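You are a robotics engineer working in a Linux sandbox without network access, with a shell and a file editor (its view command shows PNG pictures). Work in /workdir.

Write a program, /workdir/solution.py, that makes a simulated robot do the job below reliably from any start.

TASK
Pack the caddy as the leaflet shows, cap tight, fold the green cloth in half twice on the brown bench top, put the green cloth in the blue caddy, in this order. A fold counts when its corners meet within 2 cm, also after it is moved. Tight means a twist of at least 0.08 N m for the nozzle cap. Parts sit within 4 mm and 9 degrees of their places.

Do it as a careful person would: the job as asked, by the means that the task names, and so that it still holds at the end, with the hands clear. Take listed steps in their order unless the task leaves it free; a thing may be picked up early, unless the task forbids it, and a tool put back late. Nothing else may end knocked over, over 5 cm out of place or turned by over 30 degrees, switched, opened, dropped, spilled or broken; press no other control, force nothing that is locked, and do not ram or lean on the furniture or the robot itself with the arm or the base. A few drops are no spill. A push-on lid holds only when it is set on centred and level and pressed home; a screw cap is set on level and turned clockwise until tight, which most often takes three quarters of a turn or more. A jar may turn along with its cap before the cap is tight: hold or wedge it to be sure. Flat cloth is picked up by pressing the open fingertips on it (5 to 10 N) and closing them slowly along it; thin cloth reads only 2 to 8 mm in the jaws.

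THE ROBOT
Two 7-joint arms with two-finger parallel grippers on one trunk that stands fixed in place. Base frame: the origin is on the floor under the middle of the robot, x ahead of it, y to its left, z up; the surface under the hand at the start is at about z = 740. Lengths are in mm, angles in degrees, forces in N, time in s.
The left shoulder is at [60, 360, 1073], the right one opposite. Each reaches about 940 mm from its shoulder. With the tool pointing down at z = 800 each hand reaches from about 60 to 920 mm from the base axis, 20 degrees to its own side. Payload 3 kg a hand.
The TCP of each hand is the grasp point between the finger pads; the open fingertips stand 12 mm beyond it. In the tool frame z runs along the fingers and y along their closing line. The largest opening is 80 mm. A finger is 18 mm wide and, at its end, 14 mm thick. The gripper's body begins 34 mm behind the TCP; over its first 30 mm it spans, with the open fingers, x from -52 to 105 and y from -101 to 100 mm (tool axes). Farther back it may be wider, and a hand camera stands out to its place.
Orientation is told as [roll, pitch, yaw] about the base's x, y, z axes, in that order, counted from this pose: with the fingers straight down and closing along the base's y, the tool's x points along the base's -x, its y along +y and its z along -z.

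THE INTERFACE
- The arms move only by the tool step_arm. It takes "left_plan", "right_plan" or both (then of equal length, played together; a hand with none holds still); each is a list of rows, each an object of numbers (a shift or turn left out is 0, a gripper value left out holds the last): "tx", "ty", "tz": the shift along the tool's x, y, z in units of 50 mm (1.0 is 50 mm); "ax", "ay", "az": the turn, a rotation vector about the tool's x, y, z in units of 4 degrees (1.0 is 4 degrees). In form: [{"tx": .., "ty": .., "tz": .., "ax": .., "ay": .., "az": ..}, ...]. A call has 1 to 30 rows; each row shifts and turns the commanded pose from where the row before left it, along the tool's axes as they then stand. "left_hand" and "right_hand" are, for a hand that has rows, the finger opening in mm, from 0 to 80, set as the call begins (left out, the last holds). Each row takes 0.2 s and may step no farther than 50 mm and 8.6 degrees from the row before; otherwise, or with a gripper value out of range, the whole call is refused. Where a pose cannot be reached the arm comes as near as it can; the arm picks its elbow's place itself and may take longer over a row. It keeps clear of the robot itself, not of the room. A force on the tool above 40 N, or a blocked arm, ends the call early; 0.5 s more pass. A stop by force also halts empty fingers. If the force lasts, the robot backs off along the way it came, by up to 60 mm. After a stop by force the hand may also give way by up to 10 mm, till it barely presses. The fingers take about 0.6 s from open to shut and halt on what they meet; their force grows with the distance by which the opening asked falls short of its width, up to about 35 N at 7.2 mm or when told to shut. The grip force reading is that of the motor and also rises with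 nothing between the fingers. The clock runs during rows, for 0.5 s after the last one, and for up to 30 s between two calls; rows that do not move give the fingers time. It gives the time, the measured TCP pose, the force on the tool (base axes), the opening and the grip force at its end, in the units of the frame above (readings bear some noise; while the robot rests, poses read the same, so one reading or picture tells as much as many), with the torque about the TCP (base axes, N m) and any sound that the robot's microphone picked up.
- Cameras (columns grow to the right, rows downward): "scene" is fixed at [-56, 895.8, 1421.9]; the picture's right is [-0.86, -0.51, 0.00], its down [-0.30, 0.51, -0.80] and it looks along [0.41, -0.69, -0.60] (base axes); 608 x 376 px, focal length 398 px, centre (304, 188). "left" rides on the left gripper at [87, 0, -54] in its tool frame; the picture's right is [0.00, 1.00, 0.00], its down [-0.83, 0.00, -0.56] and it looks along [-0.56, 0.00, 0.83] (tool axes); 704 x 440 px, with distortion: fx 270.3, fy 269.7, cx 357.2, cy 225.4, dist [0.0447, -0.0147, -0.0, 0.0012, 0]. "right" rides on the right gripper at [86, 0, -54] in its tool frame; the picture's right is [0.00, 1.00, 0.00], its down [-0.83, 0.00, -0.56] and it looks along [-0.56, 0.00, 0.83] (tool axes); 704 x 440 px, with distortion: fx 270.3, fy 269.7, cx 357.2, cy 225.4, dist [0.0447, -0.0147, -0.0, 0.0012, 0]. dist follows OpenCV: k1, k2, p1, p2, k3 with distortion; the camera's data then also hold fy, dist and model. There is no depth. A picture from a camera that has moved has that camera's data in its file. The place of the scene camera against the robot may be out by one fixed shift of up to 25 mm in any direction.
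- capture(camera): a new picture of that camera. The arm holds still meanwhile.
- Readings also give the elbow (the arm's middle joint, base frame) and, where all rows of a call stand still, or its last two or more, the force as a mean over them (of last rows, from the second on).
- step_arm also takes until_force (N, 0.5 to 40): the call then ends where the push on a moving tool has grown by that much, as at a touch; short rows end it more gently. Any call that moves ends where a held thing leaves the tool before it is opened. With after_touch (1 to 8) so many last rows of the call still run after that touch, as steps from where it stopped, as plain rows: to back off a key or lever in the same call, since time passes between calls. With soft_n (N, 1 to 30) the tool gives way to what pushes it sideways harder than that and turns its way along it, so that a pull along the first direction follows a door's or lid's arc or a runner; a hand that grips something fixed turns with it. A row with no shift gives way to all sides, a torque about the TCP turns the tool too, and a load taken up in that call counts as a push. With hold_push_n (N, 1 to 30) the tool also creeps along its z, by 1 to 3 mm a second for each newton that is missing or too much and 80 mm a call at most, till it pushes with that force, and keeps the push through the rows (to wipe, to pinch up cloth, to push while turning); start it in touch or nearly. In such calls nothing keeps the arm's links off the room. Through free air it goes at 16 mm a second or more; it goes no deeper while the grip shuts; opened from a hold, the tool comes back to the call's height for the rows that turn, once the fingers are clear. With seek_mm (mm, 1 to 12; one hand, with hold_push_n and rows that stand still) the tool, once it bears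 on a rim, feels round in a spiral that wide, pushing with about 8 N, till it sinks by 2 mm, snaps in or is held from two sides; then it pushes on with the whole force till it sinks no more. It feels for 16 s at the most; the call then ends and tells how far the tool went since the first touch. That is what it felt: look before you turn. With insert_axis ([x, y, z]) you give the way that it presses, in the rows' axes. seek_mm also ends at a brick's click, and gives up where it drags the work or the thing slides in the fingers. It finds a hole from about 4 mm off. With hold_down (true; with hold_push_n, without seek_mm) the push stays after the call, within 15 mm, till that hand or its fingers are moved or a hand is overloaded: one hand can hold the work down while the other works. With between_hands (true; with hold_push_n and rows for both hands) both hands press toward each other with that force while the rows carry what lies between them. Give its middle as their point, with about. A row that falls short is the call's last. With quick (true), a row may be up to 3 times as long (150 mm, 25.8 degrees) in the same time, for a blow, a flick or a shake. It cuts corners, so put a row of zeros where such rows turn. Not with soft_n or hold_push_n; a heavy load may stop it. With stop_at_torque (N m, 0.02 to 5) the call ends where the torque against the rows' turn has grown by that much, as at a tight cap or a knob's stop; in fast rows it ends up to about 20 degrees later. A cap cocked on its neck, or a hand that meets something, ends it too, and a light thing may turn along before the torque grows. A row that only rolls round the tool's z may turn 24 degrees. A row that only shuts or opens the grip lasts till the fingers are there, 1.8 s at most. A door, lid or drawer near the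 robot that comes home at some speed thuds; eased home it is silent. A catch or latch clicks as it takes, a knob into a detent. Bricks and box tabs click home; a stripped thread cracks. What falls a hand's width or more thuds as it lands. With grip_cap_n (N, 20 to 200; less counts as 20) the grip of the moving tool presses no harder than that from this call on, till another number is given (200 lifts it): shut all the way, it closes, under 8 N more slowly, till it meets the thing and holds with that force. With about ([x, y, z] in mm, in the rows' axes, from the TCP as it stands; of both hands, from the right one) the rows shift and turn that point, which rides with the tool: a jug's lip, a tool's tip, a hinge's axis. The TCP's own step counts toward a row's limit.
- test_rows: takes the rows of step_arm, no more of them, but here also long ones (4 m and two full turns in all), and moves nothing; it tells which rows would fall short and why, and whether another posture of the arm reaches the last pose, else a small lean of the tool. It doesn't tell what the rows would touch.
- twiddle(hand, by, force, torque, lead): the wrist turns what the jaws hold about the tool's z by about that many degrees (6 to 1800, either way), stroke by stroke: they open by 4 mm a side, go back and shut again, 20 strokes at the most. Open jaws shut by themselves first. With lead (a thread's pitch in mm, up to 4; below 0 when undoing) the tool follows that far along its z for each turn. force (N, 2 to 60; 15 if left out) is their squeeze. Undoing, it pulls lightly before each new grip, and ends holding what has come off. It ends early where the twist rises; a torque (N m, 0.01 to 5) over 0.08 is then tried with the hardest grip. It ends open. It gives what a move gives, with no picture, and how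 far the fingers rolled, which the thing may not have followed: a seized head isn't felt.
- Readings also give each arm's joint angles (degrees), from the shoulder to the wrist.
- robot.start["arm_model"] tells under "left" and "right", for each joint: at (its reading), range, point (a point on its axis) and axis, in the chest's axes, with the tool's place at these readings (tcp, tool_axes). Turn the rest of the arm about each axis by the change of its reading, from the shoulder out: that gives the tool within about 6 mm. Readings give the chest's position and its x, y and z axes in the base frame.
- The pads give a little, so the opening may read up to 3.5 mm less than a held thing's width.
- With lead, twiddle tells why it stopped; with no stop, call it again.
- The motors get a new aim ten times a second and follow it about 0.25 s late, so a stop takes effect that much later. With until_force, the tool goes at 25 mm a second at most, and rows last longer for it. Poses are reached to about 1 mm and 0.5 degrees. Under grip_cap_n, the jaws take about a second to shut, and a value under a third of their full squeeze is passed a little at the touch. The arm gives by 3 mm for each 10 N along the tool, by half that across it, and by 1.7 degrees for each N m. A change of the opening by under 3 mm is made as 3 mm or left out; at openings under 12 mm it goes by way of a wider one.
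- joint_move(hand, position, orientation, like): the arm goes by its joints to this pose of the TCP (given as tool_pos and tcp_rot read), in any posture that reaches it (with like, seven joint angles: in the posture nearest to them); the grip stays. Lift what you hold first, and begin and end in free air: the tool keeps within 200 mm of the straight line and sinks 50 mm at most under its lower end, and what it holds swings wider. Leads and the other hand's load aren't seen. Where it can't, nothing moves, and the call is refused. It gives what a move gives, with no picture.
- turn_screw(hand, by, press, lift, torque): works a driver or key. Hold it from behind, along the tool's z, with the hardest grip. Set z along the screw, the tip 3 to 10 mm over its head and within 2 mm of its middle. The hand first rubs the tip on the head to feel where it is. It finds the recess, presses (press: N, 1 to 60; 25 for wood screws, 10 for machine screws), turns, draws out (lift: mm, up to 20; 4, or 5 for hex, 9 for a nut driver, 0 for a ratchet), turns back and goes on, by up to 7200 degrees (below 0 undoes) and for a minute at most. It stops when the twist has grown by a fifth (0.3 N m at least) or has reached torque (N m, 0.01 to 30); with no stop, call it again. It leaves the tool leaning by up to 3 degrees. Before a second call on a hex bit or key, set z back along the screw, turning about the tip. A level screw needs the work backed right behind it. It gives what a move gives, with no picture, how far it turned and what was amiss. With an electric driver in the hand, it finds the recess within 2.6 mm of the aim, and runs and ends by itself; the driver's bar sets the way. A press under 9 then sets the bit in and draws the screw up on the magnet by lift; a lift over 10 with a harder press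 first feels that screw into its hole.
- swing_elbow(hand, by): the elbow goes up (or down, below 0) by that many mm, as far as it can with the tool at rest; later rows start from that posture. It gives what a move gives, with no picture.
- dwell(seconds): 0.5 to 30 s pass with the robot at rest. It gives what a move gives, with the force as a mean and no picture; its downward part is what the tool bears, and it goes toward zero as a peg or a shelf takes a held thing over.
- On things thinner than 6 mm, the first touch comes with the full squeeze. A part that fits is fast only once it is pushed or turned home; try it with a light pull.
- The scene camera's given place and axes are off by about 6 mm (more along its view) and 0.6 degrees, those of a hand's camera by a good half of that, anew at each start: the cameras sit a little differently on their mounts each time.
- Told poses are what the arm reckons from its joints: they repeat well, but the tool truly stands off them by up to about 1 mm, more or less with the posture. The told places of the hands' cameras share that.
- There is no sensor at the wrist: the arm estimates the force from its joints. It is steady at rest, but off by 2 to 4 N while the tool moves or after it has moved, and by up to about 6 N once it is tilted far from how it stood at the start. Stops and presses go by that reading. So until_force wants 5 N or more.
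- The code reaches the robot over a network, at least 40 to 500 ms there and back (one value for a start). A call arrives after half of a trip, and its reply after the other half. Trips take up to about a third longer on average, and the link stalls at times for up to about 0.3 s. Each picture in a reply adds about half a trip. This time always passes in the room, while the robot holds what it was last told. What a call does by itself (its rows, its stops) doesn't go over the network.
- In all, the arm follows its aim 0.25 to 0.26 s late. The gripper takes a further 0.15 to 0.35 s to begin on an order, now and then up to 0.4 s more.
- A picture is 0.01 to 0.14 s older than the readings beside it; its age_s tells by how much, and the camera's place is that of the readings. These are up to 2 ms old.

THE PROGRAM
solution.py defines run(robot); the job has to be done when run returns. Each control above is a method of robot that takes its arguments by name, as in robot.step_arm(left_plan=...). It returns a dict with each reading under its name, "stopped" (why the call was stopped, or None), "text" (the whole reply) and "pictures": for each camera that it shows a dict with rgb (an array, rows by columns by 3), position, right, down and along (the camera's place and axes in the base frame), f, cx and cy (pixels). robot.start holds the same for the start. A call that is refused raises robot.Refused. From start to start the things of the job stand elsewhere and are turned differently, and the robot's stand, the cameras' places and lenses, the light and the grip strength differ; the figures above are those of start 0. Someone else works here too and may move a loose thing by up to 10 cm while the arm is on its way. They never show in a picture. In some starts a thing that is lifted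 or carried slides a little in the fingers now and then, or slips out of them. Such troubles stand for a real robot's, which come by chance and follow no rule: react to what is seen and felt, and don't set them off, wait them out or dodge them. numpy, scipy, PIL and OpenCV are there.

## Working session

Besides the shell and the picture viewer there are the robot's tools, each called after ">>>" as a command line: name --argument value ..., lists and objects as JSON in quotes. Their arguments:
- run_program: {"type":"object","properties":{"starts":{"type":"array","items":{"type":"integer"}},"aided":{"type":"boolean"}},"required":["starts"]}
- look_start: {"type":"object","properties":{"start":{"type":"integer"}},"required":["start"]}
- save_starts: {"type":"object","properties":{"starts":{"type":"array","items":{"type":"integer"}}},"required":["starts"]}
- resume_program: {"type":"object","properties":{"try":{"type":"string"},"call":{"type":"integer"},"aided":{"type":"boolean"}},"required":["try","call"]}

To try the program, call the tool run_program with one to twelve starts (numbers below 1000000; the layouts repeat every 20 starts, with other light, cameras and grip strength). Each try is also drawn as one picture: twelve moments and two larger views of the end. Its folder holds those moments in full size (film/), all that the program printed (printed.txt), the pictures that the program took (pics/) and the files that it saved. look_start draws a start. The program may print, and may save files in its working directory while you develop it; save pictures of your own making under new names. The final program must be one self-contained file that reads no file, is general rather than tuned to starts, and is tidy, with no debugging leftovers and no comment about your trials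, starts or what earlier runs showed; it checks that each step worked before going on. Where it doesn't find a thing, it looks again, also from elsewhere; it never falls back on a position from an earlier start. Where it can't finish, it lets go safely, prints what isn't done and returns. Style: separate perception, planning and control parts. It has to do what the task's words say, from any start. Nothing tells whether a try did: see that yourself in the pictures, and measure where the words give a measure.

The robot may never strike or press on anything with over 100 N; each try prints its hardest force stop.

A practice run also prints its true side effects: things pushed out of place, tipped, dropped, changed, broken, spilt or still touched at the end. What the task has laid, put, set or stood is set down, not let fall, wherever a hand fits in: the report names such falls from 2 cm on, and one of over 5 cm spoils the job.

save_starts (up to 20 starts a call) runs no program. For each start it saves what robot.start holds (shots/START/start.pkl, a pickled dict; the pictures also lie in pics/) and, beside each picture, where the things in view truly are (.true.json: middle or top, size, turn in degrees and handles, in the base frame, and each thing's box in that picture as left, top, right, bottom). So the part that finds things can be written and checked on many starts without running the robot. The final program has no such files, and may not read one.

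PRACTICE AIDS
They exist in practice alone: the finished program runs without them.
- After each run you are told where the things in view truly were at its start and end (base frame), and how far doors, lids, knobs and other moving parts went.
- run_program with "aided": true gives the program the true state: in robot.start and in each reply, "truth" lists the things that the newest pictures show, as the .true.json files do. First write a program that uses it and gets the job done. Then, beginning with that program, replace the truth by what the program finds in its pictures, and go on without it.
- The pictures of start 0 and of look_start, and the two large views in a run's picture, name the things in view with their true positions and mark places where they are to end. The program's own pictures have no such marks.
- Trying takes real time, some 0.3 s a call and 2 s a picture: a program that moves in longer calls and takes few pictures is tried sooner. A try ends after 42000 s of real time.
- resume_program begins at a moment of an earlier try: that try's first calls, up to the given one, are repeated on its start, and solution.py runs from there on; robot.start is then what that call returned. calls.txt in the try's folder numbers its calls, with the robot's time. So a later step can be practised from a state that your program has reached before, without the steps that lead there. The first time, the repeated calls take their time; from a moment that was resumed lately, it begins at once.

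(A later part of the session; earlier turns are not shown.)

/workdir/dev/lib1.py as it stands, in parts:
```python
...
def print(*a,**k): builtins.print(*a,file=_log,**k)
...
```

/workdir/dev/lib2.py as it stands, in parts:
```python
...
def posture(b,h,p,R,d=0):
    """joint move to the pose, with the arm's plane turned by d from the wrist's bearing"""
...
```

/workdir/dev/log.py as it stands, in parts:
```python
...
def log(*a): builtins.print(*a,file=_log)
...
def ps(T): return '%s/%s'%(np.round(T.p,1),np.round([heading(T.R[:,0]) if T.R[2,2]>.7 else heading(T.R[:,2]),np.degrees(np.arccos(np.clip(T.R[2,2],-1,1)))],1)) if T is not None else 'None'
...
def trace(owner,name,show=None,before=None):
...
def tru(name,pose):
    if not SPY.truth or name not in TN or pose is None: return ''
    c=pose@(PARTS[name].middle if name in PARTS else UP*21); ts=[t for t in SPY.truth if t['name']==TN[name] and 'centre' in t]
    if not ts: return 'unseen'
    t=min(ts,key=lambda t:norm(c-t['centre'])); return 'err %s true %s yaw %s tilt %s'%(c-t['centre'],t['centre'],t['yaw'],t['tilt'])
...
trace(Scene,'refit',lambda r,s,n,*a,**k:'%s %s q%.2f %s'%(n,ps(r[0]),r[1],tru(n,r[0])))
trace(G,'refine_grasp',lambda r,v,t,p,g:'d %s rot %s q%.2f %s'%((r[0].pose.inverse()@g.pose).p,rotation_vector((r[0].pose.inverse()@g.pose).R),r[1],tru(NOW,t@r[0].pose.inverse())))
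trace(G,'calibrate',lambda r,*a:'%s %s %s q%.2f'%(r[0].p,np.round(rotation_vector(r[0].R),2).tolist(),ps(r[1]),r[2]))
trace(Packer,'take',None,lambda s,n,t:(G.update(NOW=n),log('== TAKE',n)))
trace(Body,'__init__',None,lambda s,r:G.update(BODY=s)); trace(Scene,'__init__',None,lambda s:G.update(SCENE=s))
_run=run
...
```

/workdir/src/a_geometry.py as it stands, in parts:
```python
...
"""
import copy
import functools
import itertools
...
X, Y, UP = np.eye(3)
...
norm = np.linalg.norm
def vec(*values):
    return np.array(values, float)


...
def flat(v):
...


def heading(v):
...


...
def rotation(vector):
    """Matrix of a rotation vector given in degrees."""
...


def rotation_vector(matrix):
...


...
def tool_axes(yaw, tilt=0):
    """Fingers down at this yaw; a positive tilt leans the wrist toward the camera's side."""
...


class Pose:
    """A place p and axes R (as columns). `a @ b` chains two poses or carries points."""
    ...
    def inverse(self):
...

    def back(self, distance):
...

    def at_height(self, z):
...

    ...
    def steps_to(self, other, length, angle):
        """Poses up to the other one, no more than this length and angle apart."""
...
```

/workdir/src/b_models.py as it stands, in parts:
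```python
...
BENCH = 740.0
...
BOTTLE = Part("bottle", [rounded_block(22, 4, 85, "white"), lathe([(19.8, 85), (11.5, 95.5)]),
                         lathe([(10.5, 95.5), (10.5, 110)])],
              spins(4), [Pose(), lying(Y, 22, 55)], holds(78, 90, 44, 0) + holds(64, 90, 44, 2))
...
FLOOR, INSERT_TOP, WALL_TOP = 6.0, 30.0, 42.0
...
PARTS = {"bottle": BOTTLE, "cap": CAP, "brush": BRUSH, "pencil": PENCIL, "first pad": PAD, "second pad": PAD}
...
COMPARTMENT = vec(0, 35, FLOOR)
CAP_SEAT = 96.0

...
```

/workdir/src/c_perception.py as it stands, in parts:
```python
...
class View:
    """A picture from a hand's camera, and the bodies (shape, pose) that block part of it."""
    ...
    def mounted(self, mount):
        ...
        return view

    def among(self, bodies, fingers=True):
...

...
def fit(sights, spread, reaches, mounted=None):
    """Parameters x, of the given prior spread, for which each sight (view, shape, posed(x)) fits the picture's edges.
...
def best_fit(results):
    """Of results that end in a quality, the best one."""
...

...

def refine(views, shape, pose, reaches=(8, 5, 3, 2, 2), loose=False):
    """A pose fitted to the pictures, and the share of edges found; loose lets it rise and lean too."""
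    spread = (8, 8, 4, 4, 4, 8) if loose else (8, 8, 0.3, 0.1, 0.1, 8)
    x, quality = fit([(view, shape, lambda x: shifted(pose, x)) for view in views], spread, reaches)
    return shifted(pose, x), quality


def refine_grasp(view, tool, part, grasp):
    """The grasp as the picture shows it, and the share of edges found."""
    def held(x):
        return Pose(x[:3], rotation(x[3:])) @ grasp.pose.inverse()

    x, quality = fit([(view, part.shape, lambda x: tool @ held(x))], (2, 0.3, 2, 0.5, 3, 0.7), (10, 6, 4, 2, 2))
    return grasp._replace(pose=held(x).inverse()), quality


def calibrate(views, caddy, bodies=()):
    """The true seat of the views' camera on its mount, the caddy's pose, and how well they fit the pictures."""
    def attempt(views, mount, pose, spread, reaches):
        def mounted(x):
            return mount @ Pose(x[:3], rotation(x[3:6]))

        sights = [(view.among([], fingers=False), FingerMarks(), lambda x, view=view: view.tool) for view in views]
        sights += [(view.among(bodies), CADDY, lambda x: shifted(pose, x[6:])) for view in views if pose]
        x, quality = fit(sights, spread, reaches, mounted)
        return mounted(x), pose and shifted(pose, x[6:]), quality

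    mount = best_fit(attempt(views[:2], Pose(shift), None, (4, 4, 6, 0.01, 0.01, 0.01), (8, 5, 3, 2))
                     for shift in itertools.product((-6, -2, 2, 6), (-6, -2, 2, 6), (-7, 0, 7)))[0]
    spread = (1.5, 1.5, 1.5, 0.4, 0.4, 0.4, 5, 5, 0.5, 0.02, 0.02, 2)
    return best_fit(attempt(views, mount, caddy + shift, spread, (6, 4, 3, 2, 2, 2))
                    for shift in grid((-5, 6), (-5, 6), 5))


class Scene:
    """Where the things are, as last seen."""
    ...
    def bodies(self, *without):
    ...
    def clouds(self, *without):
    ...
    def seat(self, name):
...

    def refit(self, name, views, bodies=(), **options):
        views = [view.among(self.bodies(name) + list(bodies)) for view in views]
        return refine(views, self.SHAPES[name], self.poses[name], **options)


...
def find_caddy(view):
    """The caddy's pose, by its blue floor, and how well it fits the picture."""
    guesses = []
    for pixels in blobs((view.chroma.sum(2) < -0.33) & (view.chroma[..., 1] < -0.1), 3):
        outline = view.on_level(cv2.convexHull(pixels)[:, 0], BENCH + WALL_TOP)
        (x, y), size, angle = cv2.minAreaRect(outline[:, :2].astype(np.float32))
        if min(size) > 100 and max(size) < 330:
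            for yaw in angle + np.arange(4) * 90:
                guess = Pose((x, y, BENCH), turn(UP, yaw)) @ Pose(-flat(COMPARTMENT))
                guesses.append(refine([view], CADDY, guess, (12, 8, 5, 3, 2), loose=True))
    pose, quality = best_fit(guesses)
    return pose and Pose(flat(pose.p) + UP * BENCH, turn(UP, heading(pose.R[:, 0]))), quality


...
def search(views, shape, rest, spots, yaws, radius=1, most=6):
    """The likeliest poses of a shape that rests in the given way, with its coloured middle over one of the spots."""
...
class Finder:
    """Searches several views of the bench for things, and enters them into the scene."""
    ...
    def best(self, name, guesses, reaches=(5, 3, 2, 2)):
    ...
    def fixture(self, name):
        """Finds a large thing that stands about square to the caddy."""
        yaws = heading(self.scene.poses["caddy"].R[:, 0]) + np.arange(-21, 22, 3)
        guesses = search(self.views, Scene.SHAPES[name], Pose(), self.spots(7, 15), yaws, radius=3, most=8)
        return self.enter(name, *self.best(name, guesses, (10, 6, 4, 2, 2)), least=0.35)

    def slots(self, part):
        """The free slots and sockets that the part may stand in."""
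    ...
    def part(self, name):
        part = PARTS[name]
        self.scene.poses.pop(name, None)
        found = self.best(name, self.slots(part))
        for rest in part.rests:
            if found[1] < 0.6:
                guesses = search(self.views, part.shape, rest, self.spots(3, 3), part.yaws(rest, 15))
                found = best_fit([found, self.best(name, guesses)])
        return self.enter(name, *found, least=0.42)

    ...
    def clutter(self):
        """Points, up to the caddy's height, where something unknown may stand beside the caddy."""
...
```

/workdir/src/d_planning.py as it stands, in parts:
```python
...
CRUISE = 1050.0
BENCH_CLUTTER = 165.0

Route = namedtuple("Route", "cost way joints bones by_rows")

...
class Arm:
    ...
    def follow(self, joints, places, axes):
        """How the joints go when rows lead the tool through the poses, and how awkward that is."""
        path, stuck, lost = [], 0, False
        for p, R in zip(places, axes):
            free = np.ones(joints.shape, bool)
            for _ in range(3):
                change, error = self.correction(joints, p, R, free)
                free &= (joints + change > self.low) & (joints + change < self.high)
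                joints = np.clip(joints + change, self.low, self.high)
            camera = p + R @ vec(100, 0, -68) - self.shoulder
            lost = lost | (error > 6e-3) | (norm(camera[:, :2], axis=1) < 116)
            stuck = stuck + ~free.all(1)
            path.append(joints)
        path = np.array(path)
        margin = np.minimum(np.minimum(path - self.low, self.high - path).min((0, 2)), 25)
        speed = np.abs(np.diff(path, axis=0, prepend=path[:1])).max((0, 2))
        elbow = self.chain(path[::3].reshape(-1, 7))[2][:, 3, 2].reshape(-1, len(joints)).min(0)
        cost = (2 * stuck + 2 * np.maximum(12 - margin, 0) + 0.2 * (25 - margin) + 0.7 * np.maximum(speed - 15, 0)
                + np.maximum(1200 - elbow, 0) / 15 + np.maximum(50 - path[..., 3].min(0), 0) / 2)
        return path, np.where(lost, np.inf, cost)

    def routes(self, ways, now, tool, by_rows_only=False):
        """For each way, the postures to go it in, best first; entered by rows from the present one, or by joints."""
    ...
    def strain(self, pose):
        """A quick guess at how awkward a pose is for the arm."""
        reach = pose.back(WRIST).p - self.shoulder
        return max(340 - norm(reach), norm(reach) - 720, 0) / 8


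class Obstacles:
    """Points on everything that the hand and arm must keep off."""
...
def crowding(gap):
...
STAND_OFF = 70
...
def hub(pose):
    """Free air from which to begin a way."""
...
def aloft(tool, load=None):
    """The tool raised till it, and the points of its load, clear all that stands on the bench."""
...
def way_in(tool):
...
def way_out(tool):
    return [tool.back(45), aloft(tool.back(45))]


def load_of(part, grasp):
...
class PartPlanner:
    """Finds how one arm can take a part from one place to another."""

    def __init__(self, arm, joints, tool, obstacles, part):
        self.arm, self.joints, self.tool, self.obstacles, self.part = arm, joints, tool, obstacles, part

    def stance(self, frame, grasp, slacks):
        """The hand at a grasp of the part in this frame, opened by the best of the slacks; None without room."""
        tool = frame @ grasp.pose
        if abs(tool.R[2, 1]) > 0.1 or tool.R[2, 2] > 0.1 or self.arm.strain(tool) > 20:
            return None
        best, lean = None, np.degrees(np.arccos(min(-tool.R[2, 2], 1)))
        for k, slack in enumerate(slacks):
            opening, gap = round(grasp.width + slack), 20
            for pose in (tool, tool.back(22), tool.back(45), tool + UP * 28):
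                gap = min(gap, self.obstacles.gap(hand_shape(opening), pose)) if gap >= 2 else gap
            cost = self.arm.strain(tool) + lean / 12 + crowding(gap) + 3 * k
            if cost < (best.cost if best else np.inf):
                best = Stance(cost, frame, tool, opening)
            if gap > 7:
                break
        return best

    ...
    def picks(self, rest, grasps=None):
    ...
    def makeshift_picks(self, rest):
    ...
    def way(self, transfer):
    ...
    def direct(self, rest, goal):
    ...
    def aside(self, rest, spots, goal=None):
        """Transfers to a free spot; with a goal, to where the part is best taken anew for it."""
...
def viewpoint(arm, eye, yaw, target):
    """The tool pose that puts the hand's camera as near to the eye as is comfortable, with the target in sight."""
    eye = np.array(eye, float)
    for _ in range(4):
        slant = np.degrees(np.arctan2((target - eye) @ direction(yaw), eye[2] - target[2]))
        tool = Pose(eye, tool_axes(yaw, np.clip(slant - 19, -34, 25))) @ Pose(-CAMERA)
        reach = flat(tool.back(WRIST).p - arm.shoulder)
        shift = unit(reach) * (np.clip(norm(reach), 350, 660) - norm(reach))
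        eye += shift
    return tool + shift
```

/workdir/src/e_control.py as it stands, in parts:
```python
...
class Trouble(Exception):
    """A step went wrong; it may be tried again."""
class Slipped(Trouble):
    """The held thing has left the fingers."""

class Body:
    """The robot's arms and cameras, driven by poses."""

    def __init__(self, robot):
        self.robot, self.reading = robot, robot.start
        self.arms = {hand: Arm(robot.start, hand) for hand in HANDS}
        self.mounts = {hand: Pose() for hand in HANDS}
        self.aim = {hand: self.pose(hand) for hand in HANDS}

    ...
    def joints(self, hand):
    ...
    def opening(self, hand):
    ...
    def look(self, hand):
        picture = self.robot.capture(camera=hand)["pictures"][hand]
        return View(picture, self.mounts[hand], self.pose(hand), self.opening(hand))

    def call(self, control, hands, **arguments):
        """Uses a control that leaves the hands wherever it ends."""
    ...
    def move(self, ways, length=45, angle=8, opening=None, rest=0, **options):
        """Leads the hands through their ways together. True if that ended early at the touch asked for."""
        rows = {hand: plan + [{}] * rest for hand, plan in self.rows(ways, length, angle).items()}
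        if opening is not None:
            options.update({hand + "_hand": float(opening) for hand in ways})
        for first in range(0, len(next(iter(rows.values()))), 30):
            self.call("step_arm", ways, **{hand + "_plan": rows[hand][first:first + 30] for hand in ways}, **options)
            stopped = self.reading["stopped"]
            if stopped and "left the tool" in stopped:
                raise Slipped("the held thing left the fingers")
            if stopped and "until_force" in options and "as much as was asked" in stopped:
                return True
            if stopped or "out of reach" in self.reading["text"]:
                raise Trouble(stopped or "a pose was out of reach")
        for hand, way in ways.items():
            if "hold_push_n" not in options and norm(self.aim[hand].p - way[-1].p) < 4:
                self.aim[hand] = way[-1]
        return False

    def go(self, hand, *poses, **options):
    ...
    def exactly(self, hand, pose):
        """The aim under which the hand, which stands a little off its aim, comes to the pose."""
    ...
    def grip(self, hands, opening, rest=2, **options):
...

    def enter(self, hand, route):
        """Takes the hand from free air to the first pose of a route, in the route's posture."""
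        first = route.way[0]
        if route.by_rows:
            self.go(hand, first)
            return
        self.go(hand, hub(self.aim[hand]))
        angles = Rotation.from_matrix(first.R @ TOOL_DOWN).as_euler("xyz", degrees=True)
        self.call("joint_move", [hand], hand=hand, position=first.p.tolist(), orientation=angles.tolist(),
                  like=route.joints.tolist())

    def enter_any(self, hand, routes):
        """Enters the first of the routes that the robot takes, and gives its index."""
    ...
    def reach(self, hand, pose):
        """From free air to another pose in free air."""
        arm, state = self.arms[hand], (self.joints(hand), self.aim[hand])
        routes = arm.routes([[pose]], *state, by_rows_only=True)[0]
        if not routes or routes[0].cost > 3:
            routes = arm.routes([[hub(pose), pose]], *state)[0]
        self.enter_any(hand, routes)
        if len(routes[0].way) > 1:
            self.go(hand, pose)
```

```bash
cd /workdir; python3 - <<'E'
p='src/c_perception.py'; s=open(p).read()
i=s.index('def refine_grasp'); j=s.index('def calibrate')
s=s[:i]+'''def refine_grasp(view, part, grasp):
    """The grasp as the picture shows it, and the share of edges found. The part may have slid between the pads."""
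    def attempt(start, spread, reaches, bonus=0):
        def held(x):
            return Pose(start[:3] + x[:3], rotation(start[3:] + x[3:])) @ grasp.pose.inverse()

        x, quality = fit([(view, part.shape, lambda x: view.tool @ held(x))], spread, reaches)
        return grasp._replace(pose=held(x).inverse()), quality + bonus

    found = attempt(np.zeros(6), (0.8, 0.3, 0.8, 0.3, 0.6, 0.5), (5, 3, 2, 2), bonus=0.05)
    if found[1] < 0.7:
        starts = itertools.product((-5, 0, 5), [0], (-4, 0, 5, 10), [0], (-14, -7, 0, 7, 14), [0])
        found = best_fit([found] + [attempt(vec(*start), (3, 0.3, 3, 0.3, 4, 0.5), (9, 5, 3, 2)) for start in starts])
    return found


'''+s[j:]
s=s.replace('''    def refit(self, name, views, bodies=(), **options):
        views = [view.among(self.bodies(name) + list(bodies)) for view in views]
        return refine(views, self.SHAPES[name], self.poses[name], **options)
''','''    def seated(self, name):
        if name not in self.poses or (name == "cap" and not self.seated("bottle")):
            return False
        offsets = [self.seat(name).inverse() @ self.poses[name] @ twin for twin in PARTS[name].twins]
        return any(norm(offset.p) < 3.5 and norm(rotation_vector(offset.R)) < 8.5 for offset in offsets)

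    def refit(self, name, views, **options):
        return refine([view.among(self.bodies(name)) for view in views], self.SHAPES[name], self.poses[name], **options)
''')
s=s.replace('''def refine(views, shape, pose, reaches=(8, 5, 3, 2, 2), loose=False):
    """A pose fitted to the pictures, and the share of edges found; loose lets it rise and lean too."""
    spread = (8, 8, 4, 4, 4, 8) if loose else (8, 8, 0.3, 0.1, 0.1, 8)
''','''RESTING, LOOSE = (8, 8, 0.3, 0.1, 0.1, 8), (8, 8, 4, 4, 4, 8)


def refine(views, shape, pose, reaches=(5, 3, 2, 2), spread=RESTING):
    """A pose fitted to the pictures, and the share of edges found."""
''')
s=s.replace("(12, 8, 5, 3, 2), loose=True)","(12, 8, 5, 3, 2), LOOSE)")
s=s.replace('''        self.scene.poses.pop(name, None)
        found = self.best(name, self.slots(part))
''','''        known = [self.scene.poses.pop(name)] if name in self.scene.poses else []
        found = self.best(name, known + self.slots(part))
''')
s=s.replace("            if found[1] < 0.6:\n","            if found[1] < 0.55:\n")
s=s.replace('''        yaws = heading(self.scene.poses["caddy"].R[:, 0]) + np.arange(-21, 22, 3)
        guesses = search(self.views, Scene.SHAPES[name], Pose(), self.spots(7, 15), yaws, radius=3, most=8)
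        return self.enter(name, *self.best(name, guesses, (10, 6, 4, 2, 2)), least=0.35)
''','''        found = self.best(name, [self.scene.poses.pop(name)] if name in self.scene.poses else [])
        if found[1] < 0.4:
            yaws = heading(self.scene.poses["caddy"].R[:, 0]) + np.arange(-21, 22, 3)
            guesses = search(self.views, Scene.SHAPES[name], Pose(), self.spots(7, 15), yaws, radius=3, most=8)
            found = best_fit([found, self.best(name, guesses, (10, 6, 4, 2, 2))])
        return self.enter(name, *found, least=0.3)
''')
open(p,'w').write(s)

p='src/d_planning.py'; s=open(p).read()
s=s.replace('''        cost = (2 * stuck + 2''','''        twisted = np.maximum(np.abs(path - EASY_POSTURE) - EASY_RANGE, 0).sum(2).max(0)
        cost = (twisted / 4 + 2 * stuck + 2''')
s=s.replace('''BENCH_CLUTTER = 165.0
''','''BENCH_CLUTTER = 165.0
EASY_POSTURE, EASY_RANGE = vec(0, 20, 0, 110, 0, 75, -45), vec(60, 70, 65, 70, 130, 75, 150)
''')
s=s.replace("max(340 - norm(reach), norm(reach) - 720, 0) / 8","max(380 - norm(reach), norm(reach) - 720, 0) / 10")
s=s.replace('''    return [tool.back(45), aloft(tool.back(45))]''','''    return [tool.back(45), aloft(tool.back(45)), hub(tool.back(45))]''')
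s=s.replace('''    def __init__(self, arm, joints, tool, obstacles, part):
        self.arm, self.joints, self.tool, self.obstacles, self.part = arm, joints, tool, obstacles, part
''','''    def __init__(self, arm, joints, tool, obstacles, part, failed=()):
        self.arm, self.joints, self.tool, self.obstacles, self.part = arm, joints, tool, obstacles, part
        self.failed = failed
''')
s=s.replace('''        for k, slack in enumerate(slacks):
''','''        shunned = sum(len(tool.steps_to(pose, 25, 25)) == 1 for pose in self.failed)
        for k, slack in enumerate(slacks):
''')
s=s.replace("crowding(gap) + 3 * k","crowding(gap) + 3 * k + 12 * shunned")
s=s.replace("np.clip(slant - 19, -34, 25)","np.clip(slant - 25, -34, 25)")
open(p,'w').write(s)

p='src/e_control.py'; s=open(p).read()
s=s.replace('''        return View(picture''','''        return View(picture''')
s=s.replace('''    def enter(self, hand, route):
        """Takes the hand from free air to the first pose of a route, in the route's posture."""
        first = route.way[0]
        if route.by_rows:
            self.go(hand, first)
            return
        self.go(hand, hub(self.aim[hand]))
''','''    def withdraw(self, hand, *poses):
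        """Goes through the poses into free air, as far as the arm can."""
        for pose in poses:
            with contextlib.suppress(OutOfReach):
                self.go(hand, pose, length=30)

    def enter(self, hand, route):
        """Takes the hand from free air to the first pose of a route, in the route's posture."""
        first = route.way[0]
        if route.by_rows:
            self.go(hand, first)
            return
        self.withdraw(hand, hub(self.aim[hand]))
''')
s=s.replace('''            if stopped or "out of reach" in self.reading["text"]:
                raise Trouble(stopped or "a pose was out of reach")
''','''            if stopped:
                raise Trouble(stopped)
            if "out of reach" in self.reading["text"]:
                raise OutOfReach("a pose was out of reach")
''')
s=s.replace('''class Body:''','''class OutOfReach(Trouble):
    """The arm came only near to a pose."""


class Body:''')
s=s.replace('''        self.enter_any(hand, routes)
        if len(routes[0].way) > 1:
            self.go(hand, pose)
''','''        if len(routes[self.enter_any(hand, routes)].way) > 1:
            self.go(hand, pose)

    def look_from(self, hand, eye, yaw, target):
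        self.reach(hand, viewpoint(self.arms[hand], eye, yaw, target))
        return self.look(hand)

    def park(self, hand):
        self.reach(hand, Pose(self.arms[hand].shoulder * (1, 1.45, 0) + (420, 0, CRUISE), tool_axes(0)))
''')
open(p,'w').write(s)
p='src/a_geometry.py'; s=open(p).read()
s=s.replace("import copy\n","import contextlib\nimport copy\n")
open(p,'w').write(s)
E
cat > src/f_packing.py <<'E'

# ======================================================================================
# The job: packing
# ======================================================================================

HAND = "right"
TIGHT = 0.14
OVERVIEWS = ((500, -150), (400, -50), (620, -250), (550, 50), (450, -350))
SURVEY = (((-110, -170, 320), 0, (-50, -170, 20)), ((-20, 20, 320), -45, (60, -120, 20)),
          ((170, -170, 330), 90, (170, -170, 20)), ((20, -380, 300), 80, (50, -200, 20)))
SECOND_SURVEY = (((-80, 120, 340), 0, (0, 120, 0)), ((150, 60, 340), 45, (200, 100, 0)),
                 ((-60, -330, 320), 0, (30, -330, 0)), ((200, -330, 330), 90, (230, -280, 0)))
SPOTS = ((0, 0), (55, 0), (-55, 0), (0, 45), (0, -45))
CORNER_SPOTS = ((85, 70), (-85, 70), (85, 0), (-85, 0))
SOCKET_DEPTH = INSERT_TOP - FLOOR


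class Packer:
    """Puts the parts into the caddy in the leaflet's order, and screws the cap tight."""

    def __init__(self, body, scene):
        self.body, self.scene = body, scene
        self.held, self.tight, self.failed = None, False, []

    def undone(self):
        return [name for name in PARTS if not self.scene.seated(name) or (name == "cap" and not self.tight)]

    def overview(self):
        for x, y in OVERVIEWS:
            view = self.body.look_from(HAND, vec(x, y, 1230), 0, vec(x - 70, y, BENCH))
            caddy, quality = find_caddy(view)
            if quality > 0.6:
                return view, caddy
        raise Trouble("the caddy is not to be seen")

    def survey(self):
        """Looks at the caddy and the bench beside it from several sides, and finds what stands there."""
        body, scene = self.body, self.scene
        body.grip([HAND], 80, rest=0)
        view, caddy = self.overview()
        views = [view]
        for stations in (SURVEY, SECOND_SURVEY):
            views += [body.look_from(HAND, caddy.p + eye, yaw, caddy.p + target) for eye, yaw, target in stations]
            body.mounts[HAND], scene.poses["caddy"], _ = calibrate(views, caddy, scene.bodies("caddy", "leaflet"))
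            finder = Finder(scene, [view.mounted(body.mounts[HAND]) for view in views])
            finder.fixture("rack")
            missing = [name for name in ("leaflet", *PARTS)
                       if not (finder.part if name in PARTS else finder.fixture)(name)]
            if not missing:
                scene.clutter = finder.clutter()
                self.tight &= scene.seated("cap")
                return
        raise Trouble(f"the {missing[0]} is not to be seen")

    def planner(self, name, *without):
        body, obstacles = self.body, Obstacles(self.scene.clouds(name, *without))
        return PartPlanner(body.arms[HAND], body.joints(HAND), body.aim[HAND], obstacles, PARTS[name], self.failed)

    def spots(self, offsets):
        return [self.scene.poses["caddy"] @ (COMPARTMENT + (x, y, 0)) for x, y in offsets]

    def sight(self, name, frame):
        """The part's frame as the hand's camera sees it now; it must be about where it was."""
        scene, part = self.scene, PARTS[name]
        scene.poses[name], view = frame, self.body.look(HAND)
        seen, quality = best_fit(scene.refit(name, [view], reaches=reaches) for reaches in ((4, 3, 2), (10, 6, 3, 2)))
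        if quality < 0.35 or norm(seen @ part.middle - frame @ part.middle) > 9:
            raise Trouble(f"the {name} is not where it was")
        scene.poses[name] = seen
        return seen

    def take(self, name, transfers):
        """Picks the part up by the best transfer that the arm enters, and gives that transfer."""
        body = self.body
        if not transfers:
            raise Trouble(f"the hand finds no way to take the {name}")
        transfer = transfers[body.enter_any(HAND, [transfer.route for transfer in transfers])]
        grasp, pick = transfer.grasp, transfer.pick
        body.go(HAND, *way_in(pick.tool)[:2], opening=pick.opening, length=30)
        frame = self.sight(name, pick.frame)
        self.failed.append(pick.tool)
        touched = body.go(HAND, (frame @ grasp.pose).back(35), length=6, until_force=12)
        if not touched:
            frame = self.sight(name, frame)
            tool = body.exactly(HAND, frame @ grasp.pose)
            touched = body.go(HAND, tool.back(28), tool, length=6, until_force=12)
        if touched:
            raise Trouble(f"the hand met something on its way to the {name}")
        body.grip([HAND], 0, rest=3)
        if not grasp.width - 6 < body.opening(HAND) < grasp.width + 3:
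            body.grip([HAND], pick.opening)
            raise Trouble(f"the fingers did not close on the {name}")
        del self.scene.poses[name]
        self.held = name, pick._replace(frame=frame), grasp
        body.go(HAND, tool + UP * 30, length=8)
        body.go(HAND, aloft(tool, load_of(PARTS[name], grasp)), length=25)
        self.failed.pop()
        return transfer

    def bring(self, place, height):
        """Carries the held part to this height over a place, and sees how it sits in the fingers there."""
        body, (name, origin, grasp) = self.body, self.held
        part = PARTS[name]
        body.go(HAND, aloft(place.tool, load_of(part, grasp)), place.tool + UP * height, length=35)
        view = body.look(HAND)
        if body.opening(HAND) < grasp.width / 2:
            raise Slipped(f"the {name} has left the fingers")
        seen, quality = refine_grasp(view, part, grasp)
        grasp = seen if quality > 0.35 else grasp
        self.held = name, origin, grasp
        return view.among([(part.shape, view.tool @ grasp.pose.inverse())]), grasp

    def let_go(self, frame, opening):
        """Opens the fingers and draws them back, and sees that the part has stayed in its frame."""
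        body, (name, _, _) = self.body, self.held
        body.grip([HAND], opening)
        self.held, self.scene.poses[name] = None, frame
        out = way_out(body.aim[HAND])
        body.go(HAND, out[0], length=12)
        view = body.look(HAND)
        body.withdraw(HAND, *out[1:])
        return view

    def set_down(self, place):
        _, grasp = self.bring(place, 45)
        tool = place.frame @ grasp.pose
        self.body.go(HAND, tool + UP * 30, length=12)
        self.body.go(HAND, tool + UP * 5, tool + UP * -1, length=3, until_force=6)
        self.let_go(place.frame, place.opening)

    def set_aside(self, name, transfers):
        self.set_down(self.take(name, transfers).place)

    def aim_at(self, name, place, holder, height):
        """Holds the part over its seat, sights the thing that is to hold it, and gives the tool's pose at the seat."""
        scene = self.scene
        twin = scene.seat(name).inverse() @ place.frame
        view, grasp = self.bring(place, height)
        seen, quality = scene.refit(holder, [view])
        if quality < 0.25:
            raise Trouble(f"the {holder} is not where it was")
        scene.poses[holder] = seen
        return scene.seat(name) @ twin, scene.seat(name) @ twin @ grasp.pose

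    def insert(self, name, transfers):
        body, place = self.body, self.take(name, transfers).place
        for _ in range(3):
            frame, tool = self.aim_at(name, place, "caddy", SOCKET_DEPTH + 22)
            body.go(HAND, body.exactly(HAND, tool + UP * (SOCKET_DEPTH + 5)), length=8)
            aim = body.exactly(HAND, tool)
            if body.go(HAND, aim + UP * (SOCKET_DEPTH + 4), aim + UP * (SOCKET_DEPTH - 7), length=1.5, until_force=6):
                body.call("step_arm", [HAND], **{HAND + "_plan": [{}] * 3}, hold_push_n=8, seek_mm=4,
                          insert_axis=(tool.R.T @ -UP).tolist())
                aim = body.aim[HAND].at_height(aim.p[2])
            if 1.5 < body.pose(HAND).p[2] - tool.p[2] < SOCKET_DEPTH - 2:
                body.go(HAND, aim + UP * 0.3, length=2.5, until_force=8)
            if body.pose(HAND).p[2] - tool.p[2] < SOCKET_DEPTH - 10:
                return self.check_seat(name, self.let_go(frame, place.opening))
            body.go(HAND, body.aim[HAND] + UP * 25, length=8)
        raise Trouble(f"the {name} does not go in")

    def check_seat(self, name, view):
        if self.scene.refit(name, [view], spread=(1, 1, 0.7, 1, 1, 2))[1] < 0.4:
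            raise Trouble(f"the {name} does not show in its seat")

    def set_on(self, name, transfers):
        """Sets the cap on the bottle's neck."""
        body, place, neck = self.body, self.take(name, transfers).place, BOTTLE.height - CAP_SEAT
        frame, tool = self.aim_at(name, place, "bottle", neck + 15)
        body.go(HAND, body.exactly(HAND, tool + UP * (neck + 4)), length=6)
        body.go(HAND, body.exactly(HAND, tool), length=1.2, until_force=5)
        self.let_go(frame + UP * CAP_LOOSE, place.opening)

    def tighten(self):
        """Takes the cap from above, and turns it till it is tight and down on the neck."""
        body, scene = self.body, self.scene
        tool = Pose(scene.poses["cap"].p + UP * 10.5, tool_axes(0))
        body.reach(HAND, hub(tool))
        body.go(HAND, tool.back(STAND_OFF), opening=44, length=30)
        cap = self.sight("cap", scene.poses["cap"])
        tool = body.exactly(HAND, tool + flat(cap.p - tool.p))
        if body.go(HAND, tool.back(35), tool, length=6, until_force=12):
            raise Trouble("the hand met something on its way to the cap")
        for _ in range(3):
            body.call("twiddle", [HAND], hand=HAND, by=900, force=20, torque=TIGHT, lead=3)
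            if self.tight := "rose to the torque" in body.reading["text"]:
                break
        self.held = "cap", None, None
        self.check_seat("cap", self.let_go(scene.seat("cap"), 44))

    def boxed_in(self, name):
        planner, rest = self.planner(name), self.scene.poses[name]
        return not planner.picks(rest) and not planner.makeshift_picks(rest)

    def bottle_would_bar_cap(self):
        scene, bottle = self.scene, self.scene.poses["bottle"]
        scene.poses["bottle"] = scene.seat("bottle")
        barred = self.boxed_in("cap")
        scene.poses["bottle"] = bottle
        return barred

    def step(self, name):
        """Does the next thing that is needed to get the part into its seat."""
        scene = self.scene
        if name == "cap" and norm(scene.poses["cap"].p - scene.seat("cap").p) < CAP_LOOSE + 4:
            return self.tighten()
        if name == "bottle" and self.bottle_would_bar_cap():
            if self.boxed_in("cap"):
                return self.set_aside(name, self.planner(name).aside(scene.poses[name], self.spots(CORNER_SPOTS)))
            goal = scene.seat("bottle") + UP * CAP_SEAT
            return self.set_aside("cap", self.planner("cap").aside(scene.poses["cap"], self.spots(SPOTS), goal))
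        planner, rest, goal = self.planner(name), scene.poses[name], scene.seat(name)
        transfers = planner.direct(rest, goal)
        if not transfers or transfers[0].cost > 30:
            others = planner.aside(rest, self.spots(SPOTS), goal)
            if others and (not transfers or others[0].cost + 15 < transfers[0].cost):
                return self.set_aside(name, others)
        (self.set_on if name == "cap" else self.insert)(name, transfers)

    def recover(self, trouble):
        """Puts back what is still held, and takes the hand into free air."""
        body = self.body
        if self.held and not isinstance(trouble, Slipped) and body.opening(HAND) > 2:
            with contextlib.suppress(Trouble):
                name, origin, grasp = self.held
                body.withdraw(HAND, aloft(body.aim[HAND], load_of(PARTS[name], grasp)))
                self.set_down(origin)
        if self.held:
            self.held = None
            body.grip([HAND], min(body.opening(HAND) + 12, 80))
        if aloft(body.aim[HAND]).p[2] > body.aim[HAND].p[2]:
            body.withdraw(HAND, *way_out(body.aim[HAND]))

    def run(self):
        """True once a survey shows every part in its seat."""
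        self.body.park("left")
        surveyed = False
        for _ in range(8):
            try:
                self.survey()
                if not self.undone():
                    return True
                for _ in range(14):
                    if self.undone():
                        self.step(self.undone()[0])
            except Trouble as trouble:
                print("Packing:", trouble)
                with contextlib.suppress(Trouble):
                    self.recover(trouble)
        return False
E
python3 - <<'E'
p='/workdir/src/f_packing.py'; s=open(p).read()
s=s.replace('''            if self.tight := "rose to the torque" in body.reading["text"]:
''','''            self.tight = "rose to the torque" in body.reading["text"]
            if self.tight:
''').replace("        surveyed = False\n","")
s=s.replace('''        self.held = "cap", None, None
        self.check_seat("cap", self.let_go(scene.seat("cap"), 44))
''','''        self.check_seat("cap", self.let_go("cap", scene.seat("cap"), 44))
''')
s=s.replace('''    def let_go(self, frame, opening):
        """Opens the fingers and draws them back, and sees that the part has stayed in its frame."""
        body, (name, _, _) = self.body, self.held
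''','''    def let_go(self, name, frame, opening):
        """Leaves the part in this frame and takes the hand away; gives a picture taken on the way."""
        body = self.body
''')
s=s.replace("self.let_go(place.frame, place.opening)","self.let_go(self.held[0], place.frame, place.opening)").replace("self.let_go(frame, place","self.let_go(name, frame, place").replace("self.let_go(frame + UP","self.let_go(name, frame + UP")
open(p,'w').write(s)
p='/workdir/src/b_models.py'; s=open(p).read()
s=s.replace("CAP_SEAT = 96.0","CAP_SEAT, CAP_LOOSE = 96.0, 6.0")
open(p,'w').write(s)
p='/workdir/dev/log.py'; s=open(p).read()
s=s.replace("""lambda r,v,t,p,g:'d %s rot %s q%.2f %s'%((r[0].pose.inverse()@g.pose).p,rotation_vector((r[0].pose.inverse()@g.pose).R),r[1],tru(NOW,t@r[0].pose.inverse()))""","""lambda r,v,p,g:'d %s rot %s q%.2f %s'%((r[0].pose.inverse()@g.pose).p,rotation_vector((r[0].pose.inverse()@g.pose).R),r[1],tru(NOW,v.tool@r[0].pose.inverse()))""")
s=s.replace("trace(Body,'__init__'","trace(Finder,'enter',lambda r,s,n,p,q,least=0:'%s %s q%.2f %s'%(n,ps(p),q,tru(n,p) if n in PARTS else ''))\ntrace(Packer,'recover',None,lambda s,t:log('== RECOVER',t))\ntrace(Body,'__init__'")
open(p,'w').write(s)
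E
grep -h twidd runs/035_start4/log.txt | cut -c1-420 | head -2; ./mk.sh log && python3 -m pyflakes solution.py 2>&1 | head; sed -i 's/104/96/g' dev/t1.py; python3 dev/t1.py 0 4 2>&1 | cut -c1-250
```

```text
   #55 twidd t150(365) screw_on  r [562.9, -270.4, 853.3] [0.6, 0.3, 57.8] F[-0.7, 2.2, -1.2] w46.4 q[-8, 16, 17, 135, -9, 30, -41] ['fingers rolled: 678.0', 'strokes: 7', 'stopped: the twist at the wrist rose to the torque asked for']
   #57 twidd t162(397) screw_on  r [562.2, -271.3, 853.5] [0.1, 0.1, 40.3] F[0.1, 1.2, -0.7] w45.2 q[-4, 16, 14, 135, -8, 30, -25] ['fingers rolled: 9.0', 'strokes: 2', 'stopped: the twist at the wrist rose to the torque asked for']
python3.13: No module named pyflakes
0 bot: c7 w44/62(-79,-40)(0,-40) 1s | cap: c30 w41/56(-160,0)(-166,0) 15s >> c21 w30/48(90,0)(90,-90) 1s | fir: c16 w12/30(-74,-60)(90,-60) 2s | sec: c16 w12/30(-11,-50)(90,-50) 2s
4 bot: c6 w44/62(81,-40)(90,-40) 1s | cap: c21 w30/48(26,-30)(150,60) 1s | fir: c17 w12/30(7,-60)(90,-60) 2s | sec: c10 w40/58(-77,-20)(0,-20) 2s
```

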